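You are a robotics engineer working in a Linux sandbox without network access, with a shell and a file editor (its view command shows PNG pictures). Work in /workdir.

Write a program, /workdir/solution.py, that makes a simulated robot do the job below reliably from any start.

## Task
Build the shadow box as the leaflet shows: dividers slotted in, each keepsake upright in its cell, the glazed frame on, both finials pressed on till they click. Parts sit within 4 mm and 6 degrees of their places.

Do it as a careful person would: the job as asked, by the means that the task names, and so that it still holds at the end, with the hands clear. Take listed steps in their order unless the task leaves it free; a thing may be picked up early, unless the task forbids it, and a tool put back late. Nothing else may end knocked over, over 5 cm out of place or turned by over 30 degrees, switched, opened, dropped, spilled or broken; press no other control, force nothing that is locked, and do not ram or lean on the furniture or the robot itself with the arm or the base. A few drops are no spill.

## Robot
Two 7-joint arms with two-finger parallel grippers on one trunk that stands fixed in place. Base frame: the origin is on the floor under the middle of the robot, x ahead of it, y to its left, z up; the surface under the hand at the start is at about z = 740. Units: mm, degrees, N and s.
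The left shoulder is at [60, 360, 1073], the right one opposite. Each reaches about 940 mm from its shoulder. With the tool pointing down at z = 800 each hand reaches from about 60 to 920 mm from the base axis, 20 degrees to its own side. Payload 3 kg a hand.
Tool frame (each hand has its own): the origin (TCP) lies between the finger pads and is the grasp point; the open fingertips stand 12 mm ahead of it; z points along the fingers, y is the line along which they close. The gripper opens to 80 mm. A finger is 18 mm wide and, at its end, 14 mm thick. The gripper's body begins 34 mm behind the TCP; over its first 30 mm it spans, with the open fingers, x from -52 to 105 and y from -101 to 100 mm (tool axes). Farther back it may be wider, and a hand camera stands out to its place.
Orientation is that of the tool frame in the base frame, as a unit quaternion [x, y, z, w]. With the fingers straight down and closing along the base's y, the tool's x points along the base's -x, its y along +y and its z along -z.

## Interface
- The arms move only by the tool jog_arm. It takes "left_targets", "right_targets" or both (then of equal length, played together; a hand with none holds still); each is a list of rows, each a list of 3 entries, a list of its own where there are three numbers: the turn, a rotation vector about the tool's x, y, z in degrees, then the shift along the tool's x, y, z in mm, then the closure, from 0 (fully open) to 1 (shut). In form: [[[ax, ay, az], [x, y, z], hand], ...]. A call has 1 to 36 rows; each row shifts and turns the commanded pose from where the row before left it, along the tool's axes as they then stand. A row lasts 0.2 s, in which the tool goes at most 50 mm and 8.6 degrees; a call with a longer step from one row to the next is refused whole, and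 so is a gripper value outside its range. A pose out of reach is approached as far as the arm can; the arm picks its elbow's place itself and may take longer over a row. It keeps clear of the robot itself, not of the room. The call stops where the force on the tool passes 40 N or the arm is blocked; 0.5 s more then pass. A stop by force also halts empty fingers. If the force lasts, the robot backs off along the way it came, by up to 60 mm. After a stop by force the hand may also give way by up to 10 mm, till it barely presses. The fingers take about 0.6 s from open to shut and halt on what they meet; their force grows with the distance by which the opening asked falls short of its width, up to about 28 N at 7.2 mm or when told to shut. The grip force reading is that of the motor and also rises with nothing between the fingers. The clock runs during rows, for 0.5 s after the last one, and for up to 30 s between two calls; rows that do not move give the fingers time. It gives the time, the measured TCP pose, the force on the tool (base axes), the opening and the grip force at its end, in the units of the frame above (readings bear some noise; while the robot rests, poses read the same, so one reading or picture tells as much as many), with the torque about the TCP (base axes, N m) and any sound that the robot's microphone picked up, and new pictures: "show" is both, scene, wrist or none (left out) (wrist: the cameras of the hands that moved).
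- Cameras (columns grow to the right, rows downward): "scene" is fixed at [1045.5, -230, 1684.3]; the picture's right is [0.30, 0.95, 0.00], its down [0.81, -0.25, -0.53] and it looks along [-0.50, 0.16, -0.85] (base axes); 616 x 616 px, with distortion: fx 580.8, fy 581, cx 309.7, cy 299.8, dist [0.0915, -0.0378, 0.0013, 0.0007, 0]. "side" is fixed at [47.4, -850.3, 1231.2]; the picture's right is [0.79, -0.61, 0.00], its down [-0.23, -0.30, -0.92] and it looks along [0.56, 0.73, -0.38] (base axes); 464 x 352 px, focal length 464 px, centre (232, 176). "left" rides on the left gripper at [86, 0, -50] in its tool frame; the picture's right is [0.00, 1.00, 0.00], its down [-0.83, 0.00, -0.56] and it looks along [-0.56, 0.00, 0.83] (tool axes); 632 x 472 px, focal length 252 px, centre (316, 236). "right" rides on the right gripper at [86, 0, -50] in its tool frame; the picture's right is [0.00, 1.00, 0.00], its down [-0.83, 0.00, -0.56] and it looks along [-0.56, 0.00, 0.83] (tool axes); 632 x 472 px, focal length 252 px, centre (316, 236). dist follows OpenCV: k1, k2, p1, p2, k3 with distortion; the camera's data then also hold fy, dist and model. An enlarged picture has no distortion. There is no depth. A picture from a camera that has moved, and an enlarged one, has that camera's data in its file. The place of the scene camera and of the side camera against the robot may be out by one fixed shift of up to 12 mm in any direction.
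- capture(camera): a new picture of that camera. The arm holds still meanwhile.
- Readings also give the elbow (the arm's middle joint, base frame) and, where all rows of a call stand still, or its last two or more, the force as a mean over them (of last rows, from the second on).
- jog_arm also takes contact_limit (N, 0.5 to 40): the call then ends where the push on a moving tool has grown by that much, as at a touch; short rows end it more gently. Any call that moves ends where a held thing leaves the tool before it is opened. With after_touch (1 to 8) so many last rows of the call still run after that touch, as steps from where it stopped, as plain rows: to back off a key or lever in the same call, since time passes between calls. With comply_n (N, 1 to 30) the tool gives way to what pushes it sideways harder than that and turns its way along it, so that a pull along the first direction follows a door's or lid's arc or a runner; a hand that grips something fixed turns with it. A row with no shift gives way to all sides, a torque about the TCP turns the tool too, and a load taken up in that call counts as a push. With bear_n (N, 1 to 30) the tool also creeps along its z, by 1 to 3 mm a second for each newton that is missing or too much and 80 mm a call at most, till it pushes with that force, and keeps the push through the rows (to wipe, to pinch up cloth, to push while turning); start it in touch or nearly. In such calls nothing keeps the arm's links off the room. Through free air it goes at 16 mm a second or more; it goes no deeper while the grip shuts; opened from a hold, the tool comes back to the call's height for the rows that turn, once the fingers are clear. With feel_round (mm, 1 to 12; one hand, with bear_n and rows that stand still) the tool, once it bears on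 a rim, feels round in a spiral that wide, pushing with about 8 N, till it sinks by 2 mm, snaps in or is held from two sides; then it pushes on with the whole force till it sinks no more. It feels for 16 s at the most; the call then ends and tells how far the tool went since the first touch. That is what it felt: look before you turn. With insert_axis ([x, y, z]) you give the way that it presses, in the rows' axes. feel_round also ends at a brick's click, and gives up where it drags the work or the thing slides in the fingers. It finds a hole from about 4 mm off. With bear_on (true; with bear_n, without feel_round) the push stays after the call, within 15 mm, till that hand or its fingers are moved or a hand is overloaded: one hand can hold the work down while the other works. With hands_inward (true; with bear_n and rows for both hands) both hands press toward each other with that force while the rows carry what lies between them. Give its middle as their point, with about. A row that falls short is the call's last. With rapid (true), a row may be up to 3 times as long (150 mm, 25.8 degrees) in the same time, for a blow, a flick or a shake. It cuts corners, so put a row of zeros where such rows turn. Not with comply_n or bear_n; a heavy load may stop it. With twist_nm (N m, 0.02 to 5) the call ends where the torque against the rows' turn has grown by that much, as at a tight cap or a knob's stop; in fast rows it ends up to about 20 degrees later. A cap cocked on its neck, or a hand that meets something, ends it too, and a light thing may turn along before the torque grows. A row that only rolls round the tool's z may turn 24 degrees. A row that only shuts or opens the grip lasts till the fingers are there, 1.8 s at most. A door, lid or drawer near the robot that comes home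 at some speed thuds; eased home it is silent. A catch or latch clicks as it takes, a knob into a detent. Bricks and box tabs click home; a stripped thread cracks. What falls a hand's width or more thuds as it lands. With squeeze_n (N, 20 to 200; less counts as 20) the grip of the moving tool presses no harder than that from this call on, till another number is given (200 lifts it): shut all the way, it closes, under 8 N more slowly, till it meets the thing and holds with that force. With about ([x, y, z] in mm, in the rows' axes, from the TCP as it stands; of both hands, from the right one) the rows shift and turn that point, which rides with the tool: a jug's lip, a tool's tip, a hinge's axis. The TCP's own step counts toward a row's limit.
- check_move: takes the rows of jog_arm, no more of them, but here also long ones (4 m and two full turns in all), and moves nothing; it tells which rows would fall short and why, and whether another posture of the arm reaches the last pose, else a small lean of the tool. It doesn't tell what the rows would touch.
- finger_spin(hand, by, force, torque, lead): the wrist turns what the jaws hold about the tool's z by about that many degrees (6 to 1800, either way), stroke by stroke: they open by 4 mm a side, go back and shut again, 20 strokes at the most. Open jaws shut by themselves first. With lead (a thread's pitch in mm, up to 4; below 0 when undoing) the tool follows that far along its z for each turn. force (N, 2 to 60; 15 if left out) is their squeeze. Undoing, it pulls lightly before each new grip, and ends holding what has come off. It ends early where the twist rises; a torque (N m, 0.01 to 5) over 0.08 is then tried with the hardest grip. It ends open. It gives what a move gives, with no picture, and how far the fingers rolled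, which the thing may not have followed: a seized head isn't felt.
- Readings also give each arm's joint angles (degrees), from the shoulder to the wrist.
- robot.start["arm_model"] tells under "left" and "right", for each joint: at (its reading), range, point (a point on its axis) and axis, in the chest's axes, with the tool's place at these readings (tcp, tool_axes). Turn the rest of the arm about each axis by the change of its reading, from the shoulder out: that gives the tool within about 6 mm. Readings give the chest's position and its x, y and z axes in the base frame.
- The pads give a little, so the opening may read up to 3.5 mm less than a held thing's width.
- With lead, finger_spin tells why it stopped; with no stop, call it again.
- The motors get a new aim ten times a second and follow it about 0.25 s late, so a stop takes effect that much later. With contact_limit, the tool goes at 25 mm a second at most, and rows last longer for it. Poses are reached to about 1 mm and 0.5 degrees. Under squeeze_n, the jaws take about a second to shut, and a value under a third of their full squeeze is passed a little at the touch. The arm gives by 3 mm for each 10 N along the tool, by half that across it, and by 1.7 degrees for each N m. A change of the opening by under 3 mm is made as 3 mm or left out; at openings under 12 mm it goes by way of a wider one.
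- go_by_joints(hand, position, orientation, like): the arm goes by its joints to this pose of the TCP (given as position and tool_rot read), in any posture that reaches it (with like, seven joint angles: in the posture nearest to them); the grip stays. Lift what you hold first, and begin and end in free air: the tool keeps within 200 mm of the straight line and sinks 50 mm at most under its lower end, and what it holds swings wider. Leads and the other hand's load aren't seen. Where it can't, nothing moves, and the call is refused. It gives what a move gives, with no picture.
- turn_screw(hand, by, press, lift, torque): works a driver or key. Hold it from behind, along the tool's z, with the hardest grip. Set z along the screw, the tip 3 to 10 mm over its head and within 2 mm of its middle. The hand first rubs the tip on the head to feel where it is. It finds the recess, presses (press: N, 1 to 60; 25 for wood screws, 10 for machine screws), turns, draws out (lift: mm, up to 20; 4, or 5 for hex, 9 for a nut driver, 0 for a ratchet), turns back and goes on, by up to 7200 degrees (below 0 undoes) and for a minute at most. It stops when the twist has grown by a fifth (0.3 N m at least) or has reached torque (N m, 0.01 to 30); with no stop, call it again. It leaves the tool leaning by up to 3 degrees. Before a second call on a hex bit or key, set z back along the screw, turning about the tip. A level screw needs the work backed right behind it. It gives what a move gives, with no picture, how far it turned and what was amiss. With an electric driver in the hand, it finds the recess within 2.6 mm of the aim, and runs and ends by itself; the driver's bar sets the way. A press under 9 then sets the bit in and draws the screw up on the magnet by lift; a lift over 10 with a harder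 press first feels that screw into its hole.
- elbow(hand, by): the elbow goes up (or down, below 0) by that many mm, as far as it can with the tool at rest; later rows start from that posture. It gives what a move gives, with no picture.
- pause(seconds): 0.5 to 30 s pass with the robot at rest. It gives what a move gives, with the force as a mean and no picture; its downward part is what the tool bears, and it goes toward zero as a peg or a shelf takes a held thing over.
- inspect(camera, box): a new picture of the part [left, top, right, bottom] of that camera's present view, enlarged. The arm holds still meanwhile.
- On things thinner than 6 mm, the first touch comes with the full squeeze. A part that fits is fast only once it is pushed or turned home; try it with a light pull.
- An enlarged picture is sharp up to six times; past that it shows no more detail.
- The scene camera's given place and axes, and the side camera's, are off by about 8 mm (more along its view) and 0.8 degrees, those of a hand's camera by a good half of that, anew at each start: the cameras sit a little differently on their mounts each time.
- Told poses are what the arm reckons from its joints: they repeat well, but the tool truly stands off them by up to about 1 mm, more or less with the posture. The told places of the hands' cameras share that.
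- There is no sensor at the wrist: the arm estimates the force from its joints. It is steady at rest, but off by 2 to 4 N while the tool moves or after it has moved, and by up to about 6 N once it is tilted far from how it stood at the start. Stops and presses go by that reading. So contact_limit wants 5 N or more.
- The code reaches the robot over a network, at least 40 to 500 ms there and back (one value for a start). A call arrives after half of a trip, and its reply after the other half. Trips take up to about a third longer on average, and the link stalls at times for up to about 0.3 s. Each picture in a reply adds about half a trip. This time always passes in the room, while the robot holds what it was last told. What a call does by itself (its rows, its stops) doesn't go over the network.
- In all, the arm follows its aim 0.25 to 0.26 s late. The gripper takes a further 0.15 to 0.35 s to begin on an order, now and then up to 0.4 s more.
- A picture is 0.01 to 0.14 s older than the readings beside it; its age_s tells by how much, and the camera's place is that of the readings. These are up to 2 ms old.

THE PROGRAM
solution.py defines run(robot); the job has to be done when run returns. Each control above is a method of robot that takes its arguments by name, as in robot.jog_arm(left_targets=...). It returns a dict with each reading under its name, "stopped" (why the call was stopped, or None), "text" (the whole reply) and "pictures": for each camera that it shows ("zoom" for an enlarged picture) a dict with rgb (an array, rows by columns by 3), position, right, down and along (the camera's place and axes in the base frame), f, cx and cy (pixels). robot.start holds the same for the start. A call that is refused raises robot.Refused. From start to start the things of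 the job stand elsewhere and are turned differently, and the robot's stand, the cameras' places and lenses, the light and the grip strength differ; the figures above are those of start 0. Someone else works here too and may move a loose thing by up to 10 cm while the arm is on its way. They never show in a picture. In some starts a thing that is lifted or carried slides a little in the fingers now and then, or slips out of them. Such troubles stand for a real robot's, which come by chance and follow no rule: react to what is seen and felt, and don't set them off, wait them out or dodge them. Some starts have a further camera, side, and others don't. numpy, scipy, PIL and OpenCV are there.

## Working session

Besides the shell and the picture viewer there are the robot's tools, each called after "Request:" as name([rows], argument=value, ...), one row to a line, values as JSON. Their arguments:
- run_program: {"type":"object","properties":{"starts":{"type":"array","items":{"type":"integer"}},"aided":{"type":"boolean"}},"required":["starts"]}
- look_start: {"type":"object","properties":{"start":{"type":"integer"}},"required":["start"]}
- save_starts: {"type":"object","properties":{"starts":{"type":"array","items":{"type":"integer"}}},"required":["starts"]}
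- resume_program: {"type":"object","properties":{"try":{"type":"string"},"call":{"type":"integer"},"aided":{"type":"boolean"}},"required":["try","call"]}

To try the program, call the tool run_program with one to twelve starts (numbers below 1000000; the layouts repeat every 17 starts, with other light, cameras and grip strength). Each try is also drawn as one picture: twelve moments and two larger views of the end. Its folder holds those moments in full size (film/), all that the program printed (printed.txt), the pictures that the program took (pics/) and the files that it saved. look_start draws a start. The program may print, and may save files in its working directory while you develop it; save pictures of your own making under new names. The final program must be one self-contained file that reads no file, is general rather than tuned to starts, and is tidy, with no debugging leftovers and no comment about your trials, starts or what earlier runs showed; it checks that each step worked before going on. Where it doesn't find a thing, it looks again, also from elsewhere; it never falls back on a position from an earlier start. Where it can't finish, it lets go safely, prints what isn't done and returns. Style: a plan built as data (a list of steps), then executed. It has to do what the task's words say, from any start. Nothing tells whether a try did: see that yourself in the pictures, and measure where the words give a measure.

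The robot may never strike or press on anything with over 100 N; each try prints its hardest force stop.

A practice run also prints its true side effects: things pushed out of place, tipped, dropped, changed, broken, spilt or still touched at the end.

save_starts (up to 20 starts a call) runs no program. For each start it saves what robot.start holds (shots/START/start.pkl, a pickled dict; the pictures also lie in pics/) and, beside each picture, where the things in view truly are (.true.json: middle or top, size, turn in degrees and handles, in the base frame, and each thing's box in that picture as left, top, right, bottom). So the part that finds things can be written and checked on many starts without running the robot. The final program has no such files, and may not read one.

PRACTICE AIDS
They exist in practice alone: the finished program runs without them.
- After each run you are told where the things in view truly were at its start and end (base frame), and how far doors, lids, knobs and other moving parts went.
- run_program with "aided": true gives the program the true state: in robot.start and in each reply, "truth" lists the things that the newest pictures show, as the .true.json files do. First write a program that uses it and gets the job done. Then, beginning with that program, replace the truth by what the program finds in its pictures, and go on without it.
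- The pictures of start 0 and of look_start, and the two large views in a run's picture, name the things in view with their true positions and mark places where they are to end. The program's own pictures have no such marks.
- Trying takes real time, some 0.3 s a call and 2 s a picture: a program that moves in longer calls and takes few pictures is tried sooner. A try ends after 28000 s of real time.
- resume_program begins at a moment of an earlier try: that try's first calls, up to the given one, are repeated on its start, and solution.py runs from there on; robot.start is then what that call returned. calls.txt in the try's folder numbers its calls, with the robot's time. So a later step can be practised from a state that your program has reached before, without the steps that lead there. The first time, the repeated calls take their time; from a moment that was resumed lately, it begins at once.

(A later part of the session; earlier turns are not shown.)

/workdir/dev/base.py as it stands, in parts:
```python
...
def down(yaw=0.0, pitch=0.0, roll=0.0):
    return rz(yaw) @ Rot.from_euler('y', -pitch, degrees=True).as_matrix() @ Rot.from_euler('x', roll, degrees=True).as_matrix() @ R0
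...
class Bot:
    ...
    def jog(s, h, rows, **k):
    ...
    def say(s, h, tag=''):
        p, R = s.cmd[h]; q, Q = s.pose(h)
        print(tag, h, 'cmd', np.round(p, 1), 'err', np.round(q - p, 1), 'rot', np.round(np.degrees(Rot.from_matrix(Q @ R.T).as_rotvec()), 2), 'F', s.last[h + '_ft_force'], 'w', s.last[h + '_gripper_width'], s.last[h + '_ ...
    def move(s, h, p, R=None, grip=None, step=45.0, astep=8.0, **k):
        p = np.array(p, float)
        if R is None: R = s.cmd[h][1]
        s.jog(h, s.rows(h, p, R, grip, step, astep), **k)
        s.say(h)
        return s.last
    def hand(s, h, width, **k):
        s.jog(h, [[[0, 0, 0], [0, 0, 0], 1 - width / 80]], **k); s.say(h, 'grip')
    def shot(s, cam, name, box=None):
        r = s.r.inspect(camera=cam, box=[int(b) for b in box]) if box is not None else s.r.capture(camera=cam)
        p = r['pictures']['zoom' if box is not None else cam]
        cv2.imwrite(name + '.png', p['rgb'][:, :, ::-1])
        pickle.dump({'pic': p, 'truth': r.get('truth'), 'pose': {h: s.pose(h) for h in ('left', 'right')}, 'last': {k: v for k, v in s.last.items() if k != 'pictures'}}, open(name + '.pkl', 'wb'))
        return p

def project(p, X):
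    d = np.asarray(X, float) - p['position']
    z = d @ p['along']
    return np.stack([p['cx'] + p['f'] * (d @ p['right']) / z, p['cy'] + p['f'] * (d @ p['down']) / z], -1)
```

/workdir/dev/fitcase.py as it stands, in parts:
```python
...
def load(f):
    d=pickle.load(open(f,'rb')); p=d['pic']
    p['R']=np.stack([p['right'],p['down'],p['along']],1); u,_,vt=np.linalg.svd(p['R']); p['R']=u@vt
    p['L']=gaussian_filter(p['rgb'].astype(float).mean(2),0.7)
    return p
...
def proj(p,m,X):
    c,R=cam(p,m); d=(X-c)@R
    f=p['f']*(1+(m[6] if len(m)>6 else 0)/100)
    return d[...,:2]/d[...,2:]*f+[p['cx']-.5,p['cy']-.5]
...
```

View /workdir/view/a.png

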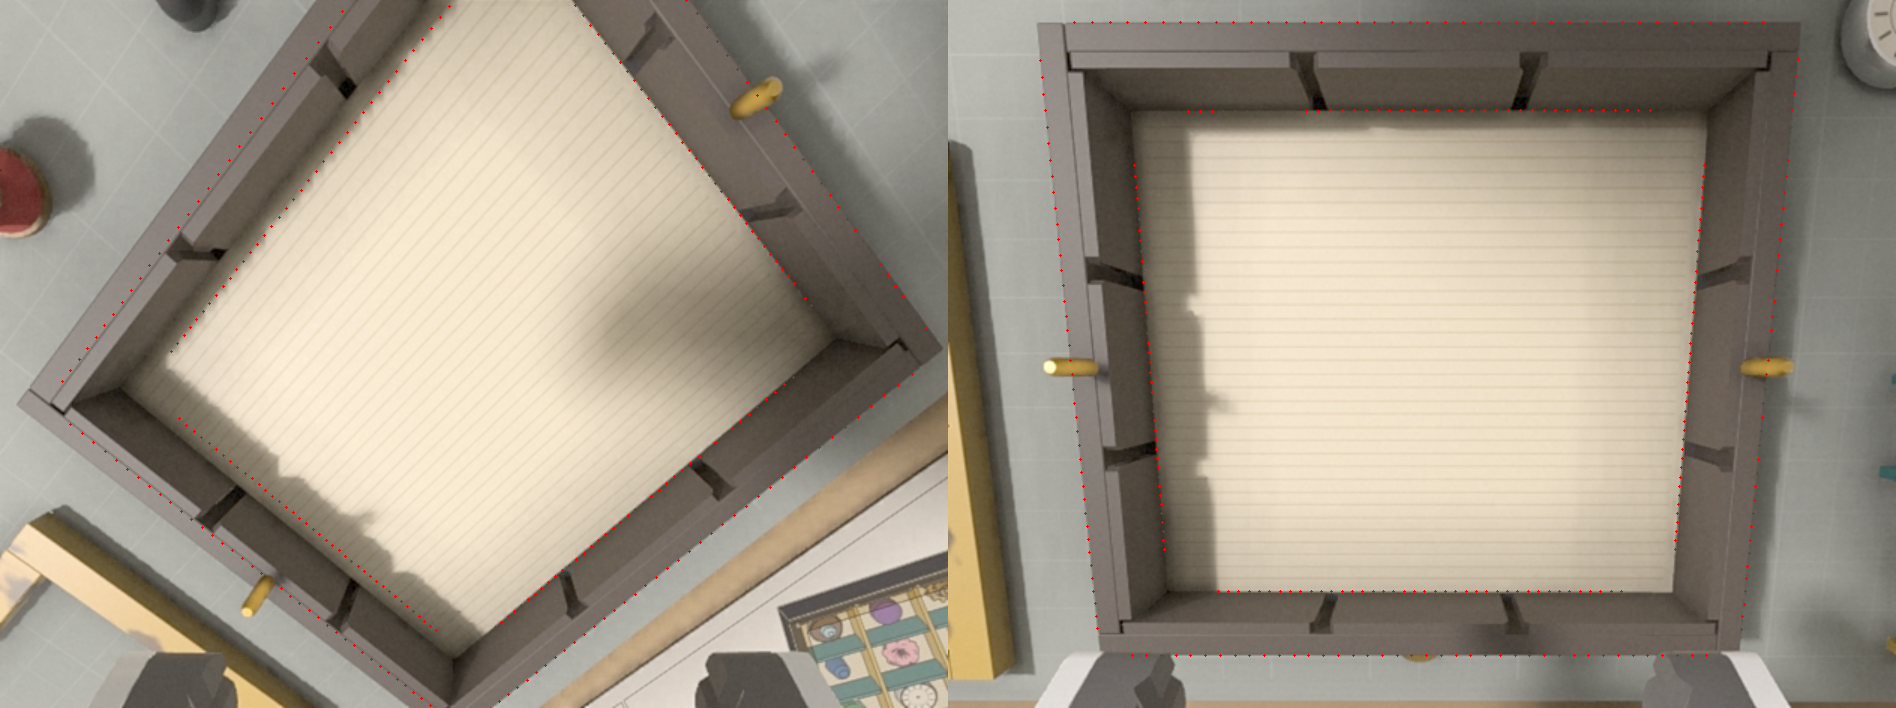

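```bash
cd /workdir; cat > dev/meas.py <<'EOF'
import sys; sys.path.insert(0,'dev')
from fitcase import *
def rect(p,m,O,U,V,ur,vr,s,grid=5,gamma=.6):
    us=np.arange(ur[0],ur[1],1/s); vs=np.arange(vr[1],vr[0],-1/s)
    X=np.array(O,float)+us[None,:,None]*np.array(U,float)+vs[:,None,None]*np.array(V,float)
    uv=proj(p,m,X).astype('float32')
    im=cv2.remap(p['rgb'][:,:,::-1].copy(),uv[...,0],uv[...,1],cv2.INTER_CUBIC)
    im=(255*(im/255.)**gamma).astype('uint8')
    ov=im.copy()
    for u in np.arange(math.ceil(ur[0]/grid)*grid,ur[1],grid):
        c=int(round((u-ur[0])*s)); cv2.line(ov,(c,0),(c,im.shape[0]),(255,0,0),1)
    for v in np.arange(math.ceil(vr[0]/grid)*grid,vr[1],grid):
        c=int(round((vr[1]-v)*s)); cv2.line(ov,(0,c),(im.shape[1],c),(255,0,0),1)
    im=cv2.addWeighted(im,.7,ov,.3,0)
    for u in np.arange(math.ceil(ur[0]/grid/2)*grid*2,ur[1],grid*2): cv2.putText(im,f'{u:g}',(int((u-ur[0])*s)-8,10),0,.35,(0,0,255),1)
    for v in np.arange(math.ceil(vr[0]/grid/2)*grid*2,vr[1],grid*2): cv2.putText(im,f'{v:g}',(0,int((vr[1]-v)*s)+4),0,.35,(0,0,255),1)
    return im
def stack(ims,cols):
    H=max(i.shape[0] for i in ims); W=max(i.shape[1] for i in ims)
    ims=[np.pad(i,((0,H-i.shape[0]),(0,W-i.shape[1]),(0,0))) for i in ims]
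    while len(ims)%cols: ims.append(ims[0]*0)
    return np.vstack([np.hstack(ims[k:k+cols]) for k in range(0,len(ims),cols)])
EOF
cat > dev/e4.py <<'EOF'
def zoom_at(b, h, X, size, name):
    p = b.r.capture(camera=h)['pictures'][h]
    u, v = project(p, X)
    d = (np.array(X) - p['position']) @ p['along']
    w = max(53, size * 252 / d / 2); hh = w * 472 / 632
    u = np.clip(u, w, 632 - w); v = np.clip(v, hh, 472 - hh)
    b.shot(h, name, [u - w, v - hh, u + w, v + hh])
def look(b, h, X, yaw, pitch, dist, size, name):
    R = down(yaw, pitch); aim = R @ np.array([-0.5625, 0, 0.8268])
    b.move(h, np.array(X) - aim * dist - R @ np.array([86, 0, -50]), R)
    for k in range(3):
        b.jog(h, [[[0, 0, 0], [0, 0, 0], b.grip[h]]]); b.say(h, 'still')
    zoom_at(b, h, X, size, name)
def run(robot):
    b = Bot(robot)
    b.move('right', [450, -500, 1000], down())
    look(b, 'left', [675.5, 0, 770], 0, 5, 190, 100, 'slots_far')
    look(b, 'left', [590.5, -97, 775], -90, 15, 190, 100, 'slots_side')
    look(b, 'left', [590.5, 103, 780], 0, -25, 190, 100, 'slots_top')
    look(b, 'left', [594, 270, 766], 0, 15, 200, 230, 'teal')
    look(b, 'left', [594, 303, 766], 0, 15, 200, 90, 'teal2')
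    look(b, 'left', [594, 360, 766], 0, 15, 200, 90, 'teal3')
    b.move('left', [600, 270, 900], down())
    look(b, 'left', [645, 270, 780], 0, -25, 210, 240, 'racktop')
    b.move('left', [500, 0, 950], down())
    look(b, 'left', [610, -200, 760], -30, -20, 210, 240, 'frametop')
    zoom_at(b, 'left', [610, -172, 760], 60, 'framehole')
    b.move('left', [450, 0, 950], down())
    for t in robot.start['truth']:
        c = np.array(t['centre']); n = t['name'].split()[-1]
        if n in ('case', 'divider', 'frame') or c[1] < -310: continue
        c = np.array([u['centre'] for u in b.last['truth'] if u['name'] == t['name']] + [c])[0]
        b.move('left', [c[0] - 50, c[1], 870], down(0, 20))
        look(b, 'left', c, 0, 28, 190, 50, n + '_side')
        b.move('left', [c[0] - 50, c[1], 870], down(0, 20))
EOF
cat dev/base.py dev/e4.py > solution.py
```

```text
(no output)
```

Request:
run_program(starts=[1], aided=true)

```text
start 1: the program ran to its end; ended at 123 s after 134 calls; force stops 0; side effects: none; picture: runs/006_start1/film.png
truly, at the start (base frame, mm): shadow box case middle [599.0, 0.0, 774.0], turned -90.0 degrees; long teal divider middle [594.0, 270.0, 766.0], turned -90.0 degrees; short yellow divider middle [662.0, 270.0, 766.0], turned -90.0 degrees; long teal divider middle [628.0, 270.0, 766.0], turned -90.0 degrees; short yellow divider middle [696.0, 270.0, 766.0], turned -90.0 degrees; red cotton reel middle [440.0, -70.0, 760.0], turned -90.0 degrees; white watch face middle [478.0, 160.0, 753.0], turned -177.0 degrees; tiny green ink bottle middle [465.0, 394.0, 760.0], turned -85.0 degrees; orange toadstool middle [467.0, 349.0, 761.0], turned -180.0 degrees; pink cast rose middle [450.0, -300.0, 757.0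], turned -153.0 degrees; blue thimble middle [389.0, 28.0, 759.0], turned -169.0 degrees; gold cog middle [378.0, -136.0, 752.0], turned -122.0 degrees; purple china knob middle [404.0, -210.0, 759.0], turned -6.0 degrees; small brown nest middle [402.0, 116.0, 760.0], turned 145.0 degrees; glazed gold frame middle [610.0, -275.0, 754.0], turned -90.0 degrees; black finial middle [453.0, 17.0, 756.0], turned -131.0 degrees
truly, at the end (base frame, mm): shadow box case middle [599.0, 0.0, 774.0], turned -90.0 degrees; long teal divider middle [594.0, 270.0, 766.0], turned -90.0 degrees; short yellow divider middle [662.0, 270.0, 766.0], turned -90.0 degrees; long teal divider middle [628.0, 270.0, 766.0], turned -90.0 degrees; short yellow divider middle [696.0, 270.0, 766.0], turned -90.0 degrees; red cotton reel middle [440.0, -70.0, 760.0], turned -90.0 degrees; white watch face middle [478.0, 160.0, 753.0], turned -177.0 degrees; tiny green ink bottle middle [465.0, 394.0, 760.0], turned -85.0 degrees; orange toadstool middle [467.0, 349.0, 761.0], turned -180.0 degrees; pink cast rose middle [450.0, -300.0, 757.0], turned -153.0 degrees; blue thimble middle [389.0, 28.0, 759.0], turned -169.0 degrees; gold cog middle [378.0, -136.0, 752.0], turned -122.0 degrees; purple china knob middle [404.0, -210.0, 759.0], turned -6.0 degrees; small brown nest middle [402.0, 116.0, 760.0], turned 145.0 degrees; glazed gold frame middle [610.0, -275.0, 754.0], turned -90.0 degrees; black finial middle [453.0, 17.0, 756.0], turned -131.0 degrees
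-1.1] rot [ 0.06 -0.13  0.25] F [1.9, 0.0, 0.0] w 80.0 0.2 t 102.8
still left cmd [ 309.3 -136.   836.8] err [ 0.2 -1.3 -1.1] rot [ 0.06 -0.13  0.25] F [2.4, -0.6, 0.5] w 80.0 0.0 t 103.6
 left cmd [ 328. -136.  870.] err [-0.1 -1.4 -0.9] rot [0.09 0.3  0.13] F [0.2, -1.2, -0.8] w 80.0 0.0 t 105.0
 left cmd [ 354. -210.  870.] err [ 0.1 -1.  -1.6] rot [0.3  0.3  0.29] F [-0.4, -0.7, 1.3] w 80.0 0.0 t 106.0
 left cmd [ 335.3 -210.   843.8] err [ 0.7 -1.1 -1.1] rot [-0.17 -0.02  0.19] F [1.5, 0.1, 1.4] w 80.0 0.1 t 107.0
still left cmd [ 335.3 -210.   843.8] err [ 0.2 -1.1 -1.2] rot [-0.06  0.12  0.22] F [0.7, -0.7, 0.9] w 80.0 0.0 t 107.8
still left cmd [ 335.3 -210.   843.8] err [ 0.2 -1.1 -1.2] rot [-0.06  0.12  0.22] F [0.7, -0.7, 0.9] w 80.0 0.0 t 108.6
still left cmd [ 335.3 -210.   843.8] err [ 0.2 -1.1 -1.2] rot [-0.06  0.12  0.22] F [0.8, -0.8, 1.0] w 80.0 0.1 t 109.4
 left cmd [ 354. -210.  870.] err [-0.4 -1.2 -1.8] rot [0.23 0.3  0.04] F [-0.5, -0.3, 0.6] w 80.0 0.1 t 110.7
 left cmd [352. 116. 870.] err [-0.5 -1.5 -0.6] rot [-0.02  0.3   0.11] F [0.2, -1.4, -0.2] w 80.0 0.1 t 113.0
   >> ['left hand out of reach, approached as far as the arm can: row 2 (row 2: joint 7 at its end (1 is at the shoulder); short by 15.0 mm and 4.0 degrees)']
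STOP None
 left cmd [341.5 114.4 855.8] err [0. 0. 0.] rot [0. 0. 0.] F [1.3, -1.1, 0.7] w 80.0 0.1 t 114.0
still left cmd [341.5 114.4 855.8] err [0.4 0.4 0.4] rot [ 0.02  0.   -0.11] F [-0.7, -0.7, 0.2] w 80.0 0.1 t 114.8
still left cmd [341.5 114.4 855.8] err [0.4 0.3 0.4] rot [ 0.02  0.   -0.11] F [-0.8, -0.8, 0.2] w 80.0 0.1 t 115.6
still left cmd [341.5 114.4 855.8] err [0.4 0.4 0.4] rot [ 0.02  0.   -0.11] F [-0.7, -0.7, 0.2] w 80.0 0.1 t 116.4
 left cmd [352. 116. 870.] err [0.  0.  0.2] rot [ 0.25  0.08 -0.07] F [0.3, -0.5, -0.3] w 80.0 0.1 t 117.5
 left cmd [403.  17. 870.] err [0.3 0.6 0.9] rot [0.32 0.08 0.17] F [1.1, 1.2, -0.2] w 80.0 0.1 t 118.7
 left cmd [384.3  17.  840.8] err [0.7 0.4 0.6] rot [ 0.14 -0.02 -0.08] F [1.1, 1.1, 1.0] w 80.0 0.2 t 119.7
still left cmd [384.3  17.  840.8] err [0.4 0.3 0.5] rot [ 0.25  0.12 -0.06] F [1.9, -0.3, 1.3] w 80.0 0.1 t 120.5
still left cmd [384.3  17.  840.8] err [0.4 0.3 0.5] rot [ 0.25  0.12 -0.06] F [1.9, -0.4, 1.4] w 80.0 0.2 t 121.3
still left cmd [384.3  17.  840.8] err [0.4 0.3 0.5] rot [ 0.25  0.12 -0.06] F [1.9, -0.4, 1.3] w 80.0 0.1 t 122.1
 left cmd [403.  17. 870.] err [0.3 0.4 0.8] rot [-0.05 -0.04 -0.36] F [-0.5, -0.2, -1.1] w 80.0 0.1 t 123.4
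```

```bash
cd /workdir; R=$(ls -d runs/* | tail -1); cut -c1-160 $R/printed.txt | head -22; grep -c STOP $R/printed.txt; cat > dev/t1.py <<'EOF'
import sys; sys.path.insert(0,'dev')
from meas import *
m=np.load('dev/m_left.npy')[:7]; R=sys.argv[1]
L=lambda n: load(f'{R}/{n}.pkl')
ims=[rect(L('slots_far'),m,[675.5,0.4,748],[0,-1,0],[0,0,1],(-45,45),(0,40),7),
rect(L('slots_side'),m,[590.4,-96.6,748],[-1,0,0],[0,0,1],(-45,45),(0,40),7),
rect(L('slots_side'),m,[590.4,-102.6,748],[-1,0,0],[0,0,1],(-20,20),(30,58),10),
rect(L('slots_top'),m,[590.4,.4,780],[1,0,0],[0,1,0],(-45,45),(80,120),7),
rect(L('teal2'),m,[592,270,748],[0,-1,0],[0,0,1],(-70,20),(0,40),7),
rect(L('teal3'),m,[592,270,748],[0,-1,0],[0,0,1],(-120,-30),(0,40),7),
rect(L('framehole'),m,[610,-275,760],[1,0,0],[0,1,0],(-35,35),(85,120),8),
rect(L('frametop'),m,[610,-275,760],[1,0,0],[0,1,0],(-110,-20),(75,120),6),
rect(L('racktop'),m,[645,270,780],[0,1,0],[1,0,0],(20,110),(-60,-10),6),
]
cv2.imwrite('view/a.png',stack(ims,3))
EOF
python3 dev/t1.py $R
```

```text
 right cmd [ 450. -500. 1000.] err [-1.1 -0.3 -0.6] rot [ 0.11 -0.23  0.11] F [0.1, 0.1, -1.5] w 80.0 0.0 t 2.2
 left cmd [645.4   0.  874.9] err [ 0.3 -0.  -0.2] rot [-0.    0.3   0.11] F [0.5, 1.0, -0.2] w 80.0 0.0 t 4.2
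still left cmd [645.4   0.  874.9] err [-0.3  0.1  0.3] rot [-0.11  0.3  -0.  ] F [0.1, -0.2, -0.7] w 80.0 0.0 t 5.2
still left cmd [645.4   0.  874.9] err [-0.3  0.1  0.3] rot [-0.11  0.3  -0.  ] F [0.1, -0.2, -0.8] w 80.0 0.0 t 6.0
still left cmd [645.4   0.  874.9] err [-0.3  0.1  0.3] rot [-0.11  0.3  -0.  ] F [0.2, -0.2, -0.8] w 80.0 0.1 t 6.8
 left cmd [590.5 -49.1 873. ] err [-0.3 -0.3  0.2] rot [-0.03 -0.08  0.01] F [3.6, 1.1, -0.1] w 80.0 0.1 t 10.3
still left cmd [590.5 -49.1 873. ] err [-0.1 -0.4 -0.1] rot [0.05 0.02 0.16] F [3.7, 0.3, 0.3] w 80.0 0.0 t 11.1
still left cmd [590.5 -49.1 873. ] err [-0.1 -0.4 -0. ] rot [0.05 0.02 0.16] F [3.7, 0.4, 0.3] w 80.0 0.1 t 11.9
still left cmd [590.5 -49.1 873. ] err [-0.1 -0.4 -0. ] rot [0.05 0.02 0.16] F [3.7, 0.3, 0.3] w 80.0 0.1 t 12.7
 left cmd [616.8 103.  885.9] err [-0.7 -0.2  0.1] rot [-0.14  0.18 -0.09] F [1.9, -0.9, 2.2] w 80.0 0.0 t 16.2
still left cmd [616.8 103.  885.9] err [-0.4 -0.2  0.1] rot [-0.05  0.07 -0.22] F [1.6, -0.8, 1.5] w 80.0 0.2 t 17.0
still left cmd [616.8 103.  885.9] err [-0.4 -0.2  0.2] rot [-0.16  0.07 -0.2 ] F [1.6, -0.8, 1.6] w 80.0 0.0 t 17.8
still left cmd [616.8 103.  885.9] err [-0.4 -0.2  0.2] rot [-0.16  0.07 -0.2 ] F [1.6, -0.8, 1.5] w 80.0 0.0 t 18.6
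 left cmd [538.5 270.  870.6] err [-0.4 -0.2  0.4] rot [-0.34  0.05 -0.04] F [-0.3, -0.4, 0.5] w 80.0 0.1 t 20.7
still left cmd [538.5 270.  870.6] err [-0.1 -0.3  0.3] rot [-0.13  0.18  0.1 ] F [-0.2, 0.3, -0.2] w 80.0 0.1 t 21.5
still left cmd [538.5 270.  870.6] err [-0.1 -0.3  0.3] rot [-0.13  0.18  0.1 ] F [-0.1, 0.4, -0.2] w 80.0 0.0 t 22.3
still left cmd [538.5 270.  870.6] err [-0.1 -0.3  0.3] rot [-0.13  0.18  0.1 ] F [-0.2, 0.4, -0.2] w 80.0 0.1 t 23.1
 left cmd [538.5 303.  870.6] err [-0.1 -0.4  0.5] rot [-0.23  0.18 -0.03] F [0.8, -1.1, -0.1] w 80.0 0.1 t 24.3
still left cmd [538.5 303.  870.6] err [0.1 0.1 0.5] rot [-0.13  0.18  0.1 ] F [0.3, -1.3, 0.0] w 80.0 0.1 t 25.1
still left cmd [538.5 303.  870.6] err [0.1 0.1 0.4] rot [-0.13  0.18  0.1 ] F [0.3, -1.3, 0.0] w 80.0 0.1 t 25.9
still left cmd [538.5 303.  870.6] err [0.1 0.1 0.4] rot [-0.13  0.18  0.1 ] F [0.3, -1.3, 0.0] w 80.0 0.0 t 26.7
 left cmd [538.5 360.  870.6] err [ 0.2 -0.8  0.1] rot [ 0.03 -0.06 -0.23] F [2.8, -1.6, 1.1] w 80.0 0.0 t 28.0
3
```

View /workdir/view/a.png

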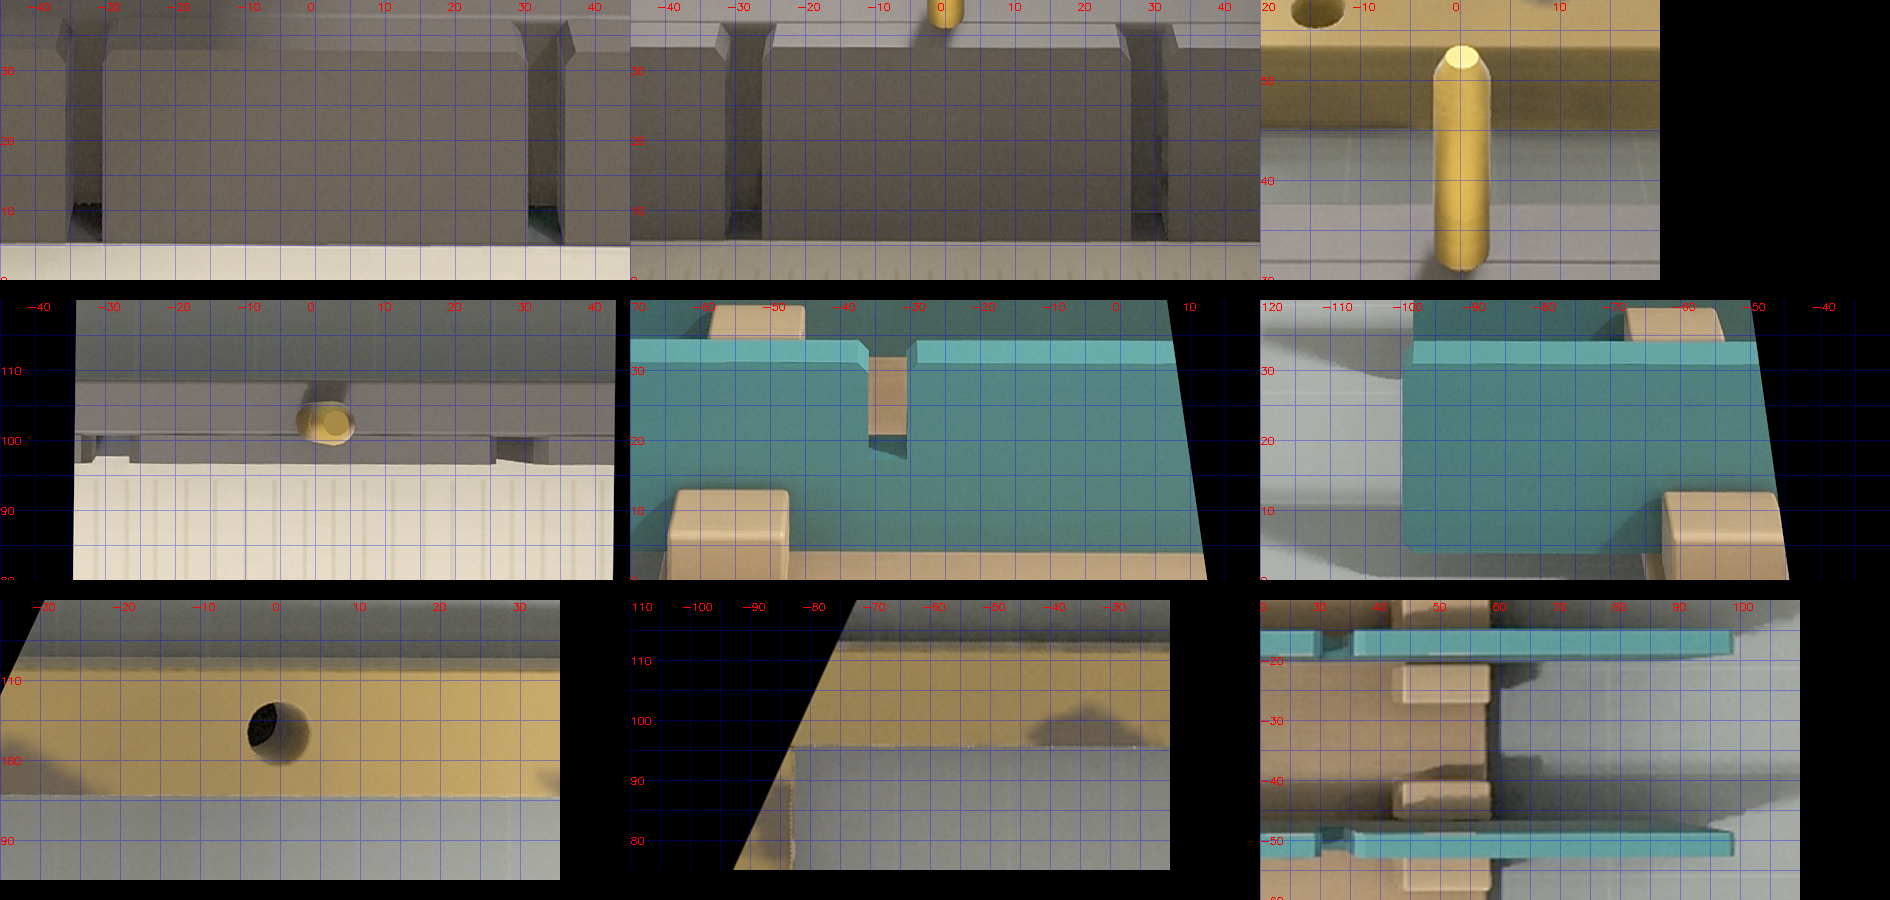

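```bash
cd /workdir; grep -B1 -A1 STOP runs/006_start1/printed.txt | cut -c1-220; cat > dev/t1.py <<'EOF'
import sys; sys.path.insert(0,'dev')
from meas import *
m=np.load('dev/m_left.npy')[:7]; R='runs/006_start1'
PROF={
'reel':[(14,0),(14,3.5),(12.5,3.5),(12.5,21.5),(14,21.5),(14,25)],
'face':[(18,0),(18,9.5),(17,11)],
'bottle':[(13.5,0),(13.5,13),(7,17),(7,25)],
'toadstool':[(12.5,0),(11.5,3),(7,4),(7,11),(16.5,12),(16.5,18),(12,23),(6,26)],
'rose':[(13,0),(13,3),(16.5,9),(16.5,14),(10,17.5)],
'thimble':[(10.5,0),(9,18),(5,22)],
'cog':[(18.5,0),(18.5,4),(7.5,4),(7.5,12)],
'knob':[(11,0),(11,2),(6,3),(6,9),(15,10),(15,17),(8,22),(4,23)],
'nest':[(16,0),(19,5),(19,12),(15,16),(7,16),(7,21),(4,24)],
'finial':[(7.5,0),(7.5,8),(7,12),(2,17)]}
ims=[]
for n in PROF:
    d=pickle.load(open(f'{R}/{n}_side.pkl','rb')); p=load(f'{R}/{n}_side.pkl')
    t=[t for t in d['truth'] if t['name'].endswith(n)]
    im=(255*(p['rgb'][:,:,::-1]/255.)**.7).astype('uint8').copy()
    if t:
        c=t[0]['centre']; a=np.linspace(0,2*np.pi,60)
        for r,z in PROF[n]:
            uv=proj(p,m,np.c_[c[0]+r*np.cos(a),c[1]+r*np.sin(a),748+z+0*a])
            for u,v in uv: cv2.circle(im,(int(round(u)),int(round(v))),1,(0,255,255),-1)
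    ims.append(im[:,90:540])
cv2.imwrite('view/a.png',stack(ims,4))
EOF
python3 dev/t1.py
```

```text
   >> ['left hand out of reach, approached as far as the arm can: row 5 (row 5: the arm is stretched; short by 12.0 mm and 2.0 degrees)']
STOP None
 left cmd [ 594.9 -161.7  900. ] err [0. 0. 0.] rot [0. 0. 0.] F [1.3, 0.5, 0.5] w 80.0 0.0 t 42.6
--
   >> ["left hand out of reach, approached as far as the arm can: row 1 (row 1: the arm would meet the robot's body; short by 15.0 mm and 4.0 degrees)"]
STOP None
 left cmd [413.3 393.  869.4] err [0. 0. 0.] rot [0. 0. 0.] F [0.1, -0.1, -0.4] w 80.0 0.1 t 67.6
--
   >> ['left hand out of reach, approached as far as the arm can: row 2 (row 2: joint 7 at its end (1 is at the shoulder); short by 15.0 mm and 4.0 degrees)']
STOP None
 left cmd [341.5 114.4 855.8] err [0. 0. 0.] rot [0. 0. 0.] F [1.3, -1.1, 0.7] w 80.0 0.1 t 114.0
```

View /workdir/view/a.png

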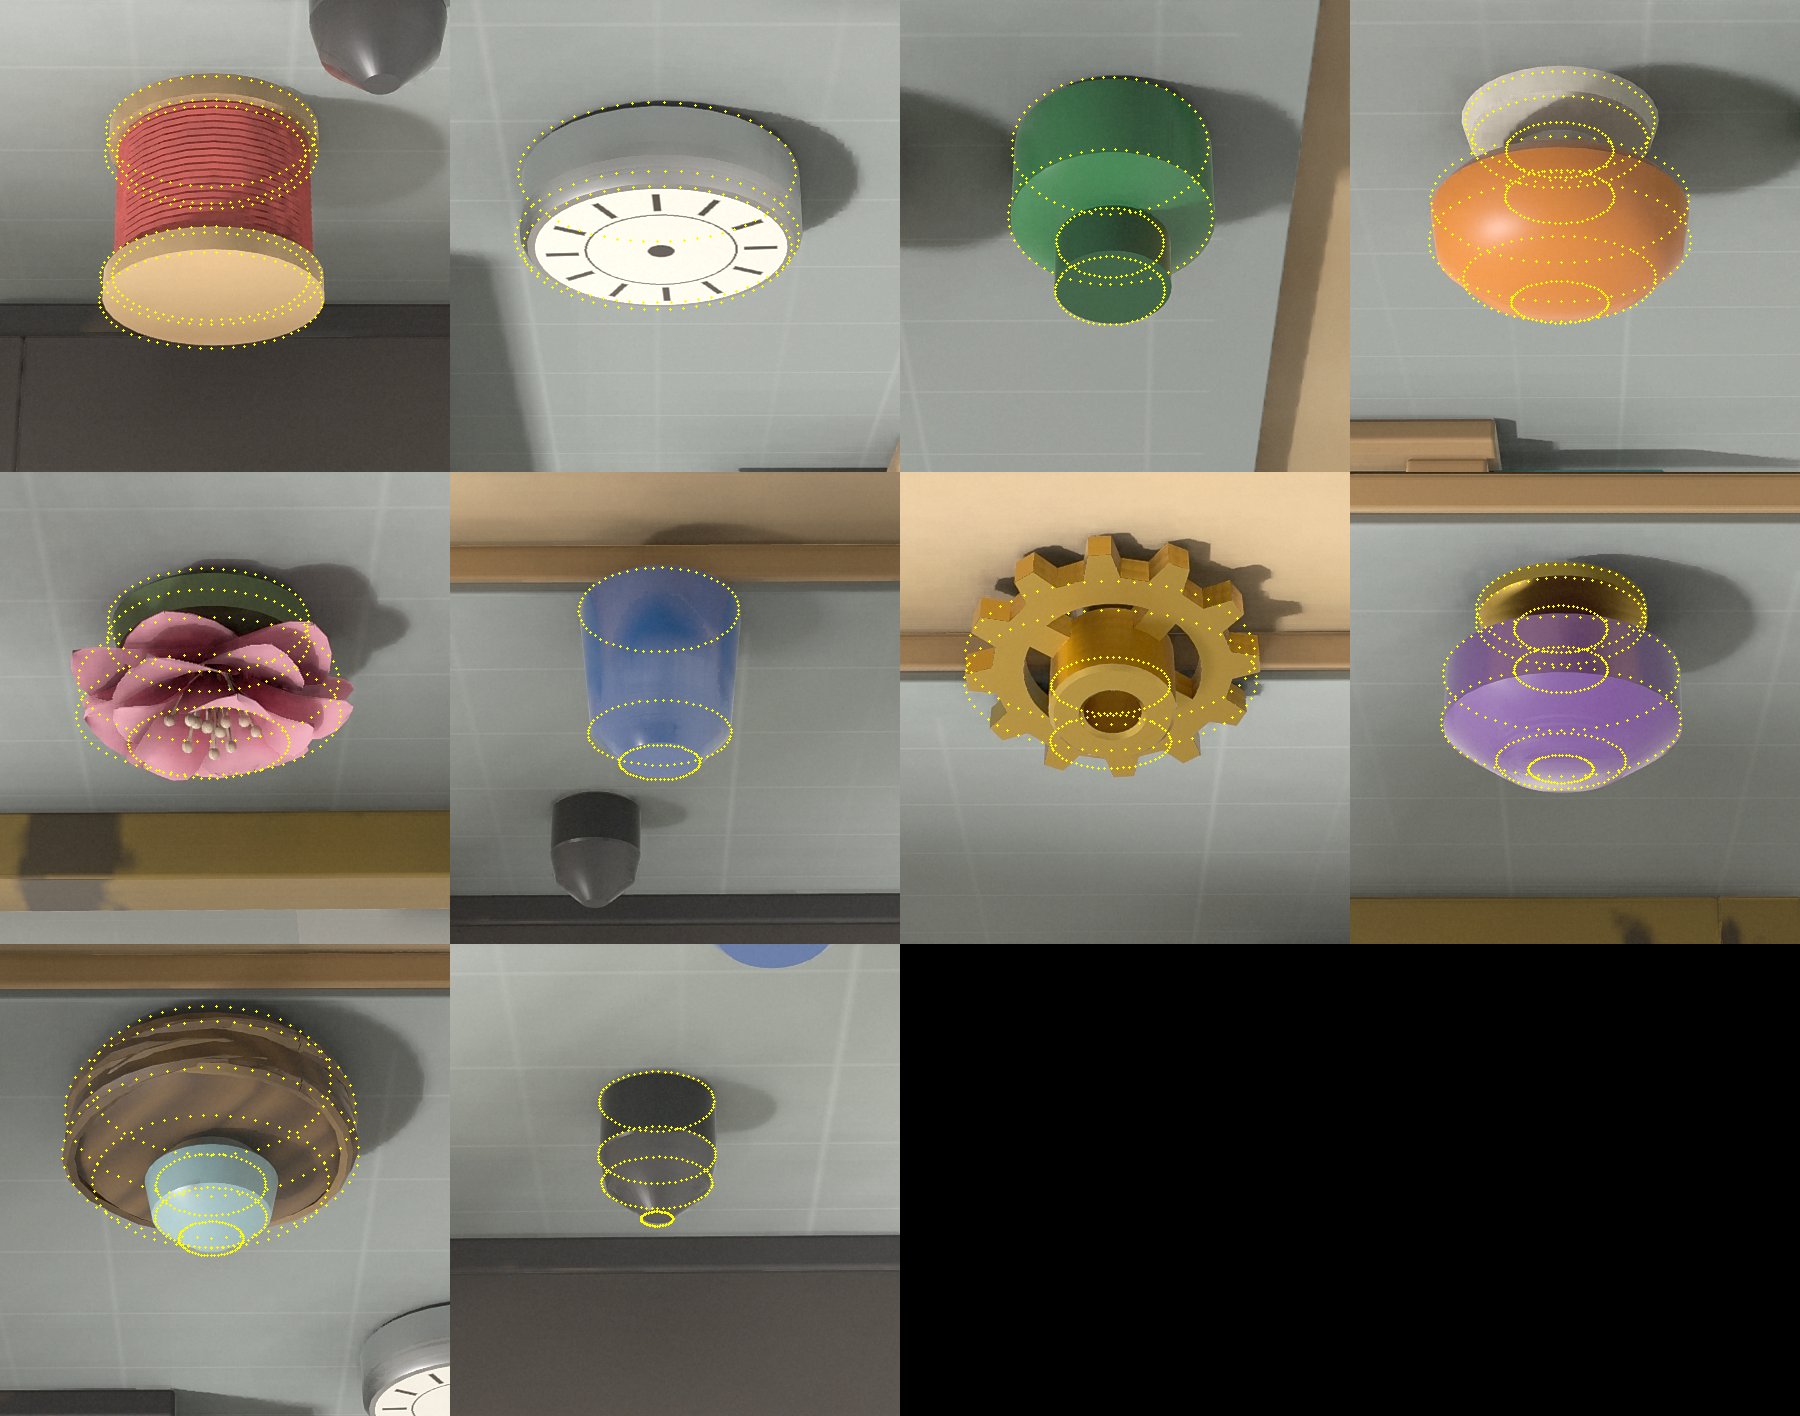

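```bash
cd /workdir; cat > dev/e5.py <<'EOF'
def T(b, key):
    r = b.r.capture(camera='scene'); out = {}
    for c in ('scene', 'side'):
        for t in b.r.capture(camera=c)['truth']:
            if key in t['name']: out[tuple(t['centre'])] = (t['name'], t['centre'], t['yaw'], t['tilt'])
    print('TRUTH', list(out.values())); return list(out.values())
def still(b, h, n=1, **k):
    b.jog(h, [[[0, 0, 0], [0, 0, 0], b.grip[h]]] * n, **k); b.say(h, 'still')
def run(robot):
    b = Bot(robot); h = 'left'
    C = np.array([590.5, 0, 748])
    b.move('right', [450, -500, 1000], down())
    for k, (x, tgt, yaw) in enumerate([(594, [29, 0], -90), (628, [-29 + 1.5, 0], -90), (662, [0, -33], 0), (696, [1.2, 33 + 1.5], 0)]):
        b.move(h, [x, 270, 830], down(-90), grip=1 - 22 / 80)
        b.move(h, [x, 270, 778])
        b.hand(h, 0)
        b.move(h, [x, 270, 830], step=20)
        if k in (0, 2): b.shot(h, f'held{k}')
        p = C + [*tgt, 0]
        b.move(h, p + [0, 0, 85], down(yaw)); still(b, h)
        b.shot(h, f'above{k}')
        b.move(h, p + [0, 0, 62]); still(b, h)
        b.move(h, p + [0, 0, 27], step=5, contact_limit=8)
        still(b, h, 2)
        b.hand(h, 16)
        b.move(h, b.cmd[h][0] + [0, 0, 60])
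    T(b, 'divider'); T(b, 'case')
    b.move(h, [640, 0, 900], down(0, -25)); b.shot(h, 'grid', [106, 30, 526, 344])
EOF
cat dev/base.py dev/e5.py > solution.py
```

```text
(no output)
```

Request:
run_program(starts=[1], aided=true)

```text
start 1: the program ran to its end; ended at 72 s after 63 calls; force stops 0; side effects: none; picture: runs/007_start1/film.png
truly, at the start (base frame, mm): shadow box case middle [599.0, 0.0, 774.0], turned -90.0 degrees; long teal divider middle [594.0, 270.0, 766.0], turned -90.0 degrees; short yellow divider middle [662.0, 270.0, 766.0], turned -90.0 degrees; long teal divider middle [628.0, 270.0, 766.0], turned -90.0 degrees; short yellow divider middle [696.0, 270.0, 766.0], turned -90.0 degrees; red cotton reel middle [440.0, -70.0, 760.0], turned -90.0 degrees; white watch face middle [478.0, 160.0, 753.0], turned -177.0 degrees; tiny green ink bottle middle [465.0, 394.0, 760.0], turned -85.0 degrees; orange toadstool middle [467.0, 349.0, 761.0], turned -180.0 degrees; pink cast rose middle [450.0, -300.0, 757.0], turned -153.0 degrees; blue thimble middle [389.0, 28.0, 759.0], turned -169.0 degrees; gold cog middle [378.0, -136.0, 752.0], turned -122.0 degrees; purple china knob middle [404.0, -210.0, 759.0], turned -6.0 degrees; small brown nest middle [402.0, 116.0, 760.0], turned 145.0 degrees; glazed gold frame middle [610.0, -275.0, 754.0], turned -90.0 degrees; black finial middle [453.0, 17.0, 756.0], turned -131.0 degrees
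truly, at the end (base frame, mm): shadow box case middle [600.0, 0.0, 774.0], turned -90.0 degrees; long teal divider middle [620.0, 0.0, 767.0], turned -90.0 degrees; short yellow divider middle [590.0, -33.0, 767.0], turned 0.0 degrees; long teal divider middle [561.0, 0.0, 767.0], turned -90.0 degrees; short yellow divider middle [591.0, 34.0, 767.0], turned 0.0 degrees; red cotton reel middle [440.0, -70.0, 760.0], turned -90.0 degrees; white watch face middle [478.0, 160.0, 753.0], turned -177.0 degrees; pink cast rose middle [450.0, -300.0, 757.0], turned -153.0 degrees; blue thimble middle [389.0, 28.0, 759.0], turned -169.0 degrees; gold cog middle [378.0, -136.0, 752.0], turned -122.0 degrees; purple china knob middle [404.0, -210.0, 759.0], turned -6.0 degrees; small brown nest middle [402.0, 116.0, 760.0], turned 145.0 degrees; glazed gold frame middle [610.0, -275.0, 754.0], turned -90.0 degrees; black finial middle [453.0, 17.0, 756.0], turned -131.0 degrees; black finial middle [403.0, -52.0, 756.0], turned 52.0 degrees; shadow box project board middle [555.0, 0.0, 744.0], turned -90.0 degrees
as far along as the tool got
 left cmd [590.8 -32.7 778.3] err [0. 0. 0.] rot [0. 0. 0.] F [0.5, -0.7, 2.3] w 3.6 30.3 t 46.8
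still left cmd [590.8 -32.7 778.3] err [0.1 0.  0. ] rot [0. 0. 0.] F [0.7, -1.2, 1.3] w 3.6 30.2 t 47.8
grip left cmd [590.8 -32.7 778.3] err [ 0.1  0.  -0.1] rot [0. 0. 0.] F [0.8, -1.1, 1.3] w 16.4 0.1 t 49.1
 left cmd [590.8 -32.7 838.3] err [ 0.3 -0.6 -0.4] rot [ 0.  0. -0.] F [1.9, -0.9, 0.5] w 16.4 0.2 t 50.1
 left cmd [696. 270. 830.] err [ 0.7 -1.8 -0.6] rot [ 0.32  0.16 -0.32] F [1.3, -0.7, 0.0] w 22.4 0.1 t 53.8
 left cmd [696. 270. 778.] err [ 1.1 -0.9 -0.1] rot [ 0.08 -0.08 -0.32] F [1.5, -1.5, -0.9] w 22.4 0.1 t 55.6
grip left cmd [696. 270. 778.] err [ 1.1 -0.9 -0.2] rot [ 0.08 -0.08 -0.32] F [1.4, -1.3, -1.2] w 3.6 30.1 t 56.8
 left cmd [696. 270. 830.] err [ 1.2 -0.8 -0.3] rot [ 0.08 -0.08 -0.16] F [1.0, -2.3, 0.9] w 3.6 29.7 t 58.1
 left cmd [591.7  34.5 833. ] err [ 0.2 -0.3 -1.5] rot [ 0.11  0.11 -0.34] F [2.4, -1.0, -0.4] w 3.6 30.3 t 61.1
still left cmd [591.7  34.5 833. ] err [ 0.2 -0.4 -1.1] rot [-0.    0.11 -0.46] F [2.3, -1.1, -1.4] w 3.6 30.0 t 62.0
 left cmd [591.7  34.5 810. ] err [ 0.4 -0.7 -1.2] rot [ 0.11  0.11 -0.11] F [1.4, -0.3, -0.4] w 3.6 30.0 t 63.1
still left cmd [591.7  34.5 810. ] err [ 0.4 -0.6 -1.2] rot [-0.    0.11 -0.11] F [1.4, -0.4, -0.2] w 3.6 30.1 t 63.9
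   >> ["stopped in row 7 (left hand): the force on the tool changed by as much as was asked; the commanded pose now lies on the row's line, as far along as the tool got"]
STOP stopped in row 7 (left hand): the force on the tool changed by as much as was asked; the commanded pose now lies on the row's line, as far along as the tool got
 left cmd [592.1  33.8 778.8] err [0. 0. 0.] rot [0. 0. 0.] F [1.3, 0.6, 1.1] w 3.6 29.6 t 66.2
still left cmd [592.1  33.8 778.8] err [0. 0. 0.] rot [0.   0.   0.11] F [1.1, 0.8, 2.3] w 3.6 30.0 t 67.2
grip left cmd [592.1  33.8 778.8] err [0. 0. 0.] rot [0.   0.   0.11] F [1.2, 0.7, 1.2] w 16.4 0.2 t 68.4
 left cmd [592.1  33.8 838.8] err [-0.1  0.2 -0.4] rot [0.   0.   0.11] F [1.6, -0.7, -0.3] w 16.4 0.0 t 69.4
TRUTH [('long teal divider', [620.0, 0.0, 767.0], -90.0, 0), ('short yellow divider', [590.0, -33.0, 767.0], 0.0, 0), ('long teal divider', [561.0, 0.0, 767.0], -90.0, 0), ('short yellow divider', [591.0, 34.0, 767.0], 0.0, 0)]
TRUTH [('shadow box case', [600.0, 0.0, 774.0], -90.0, 0)]
 left cmd [640.   0. 900.] err [-0.1  0.3 -0.6] rot [ 0.15 -0.18 -0.39] F [0.3, 1.6, -0.5] w 16.4 0.1 t 71.6
```

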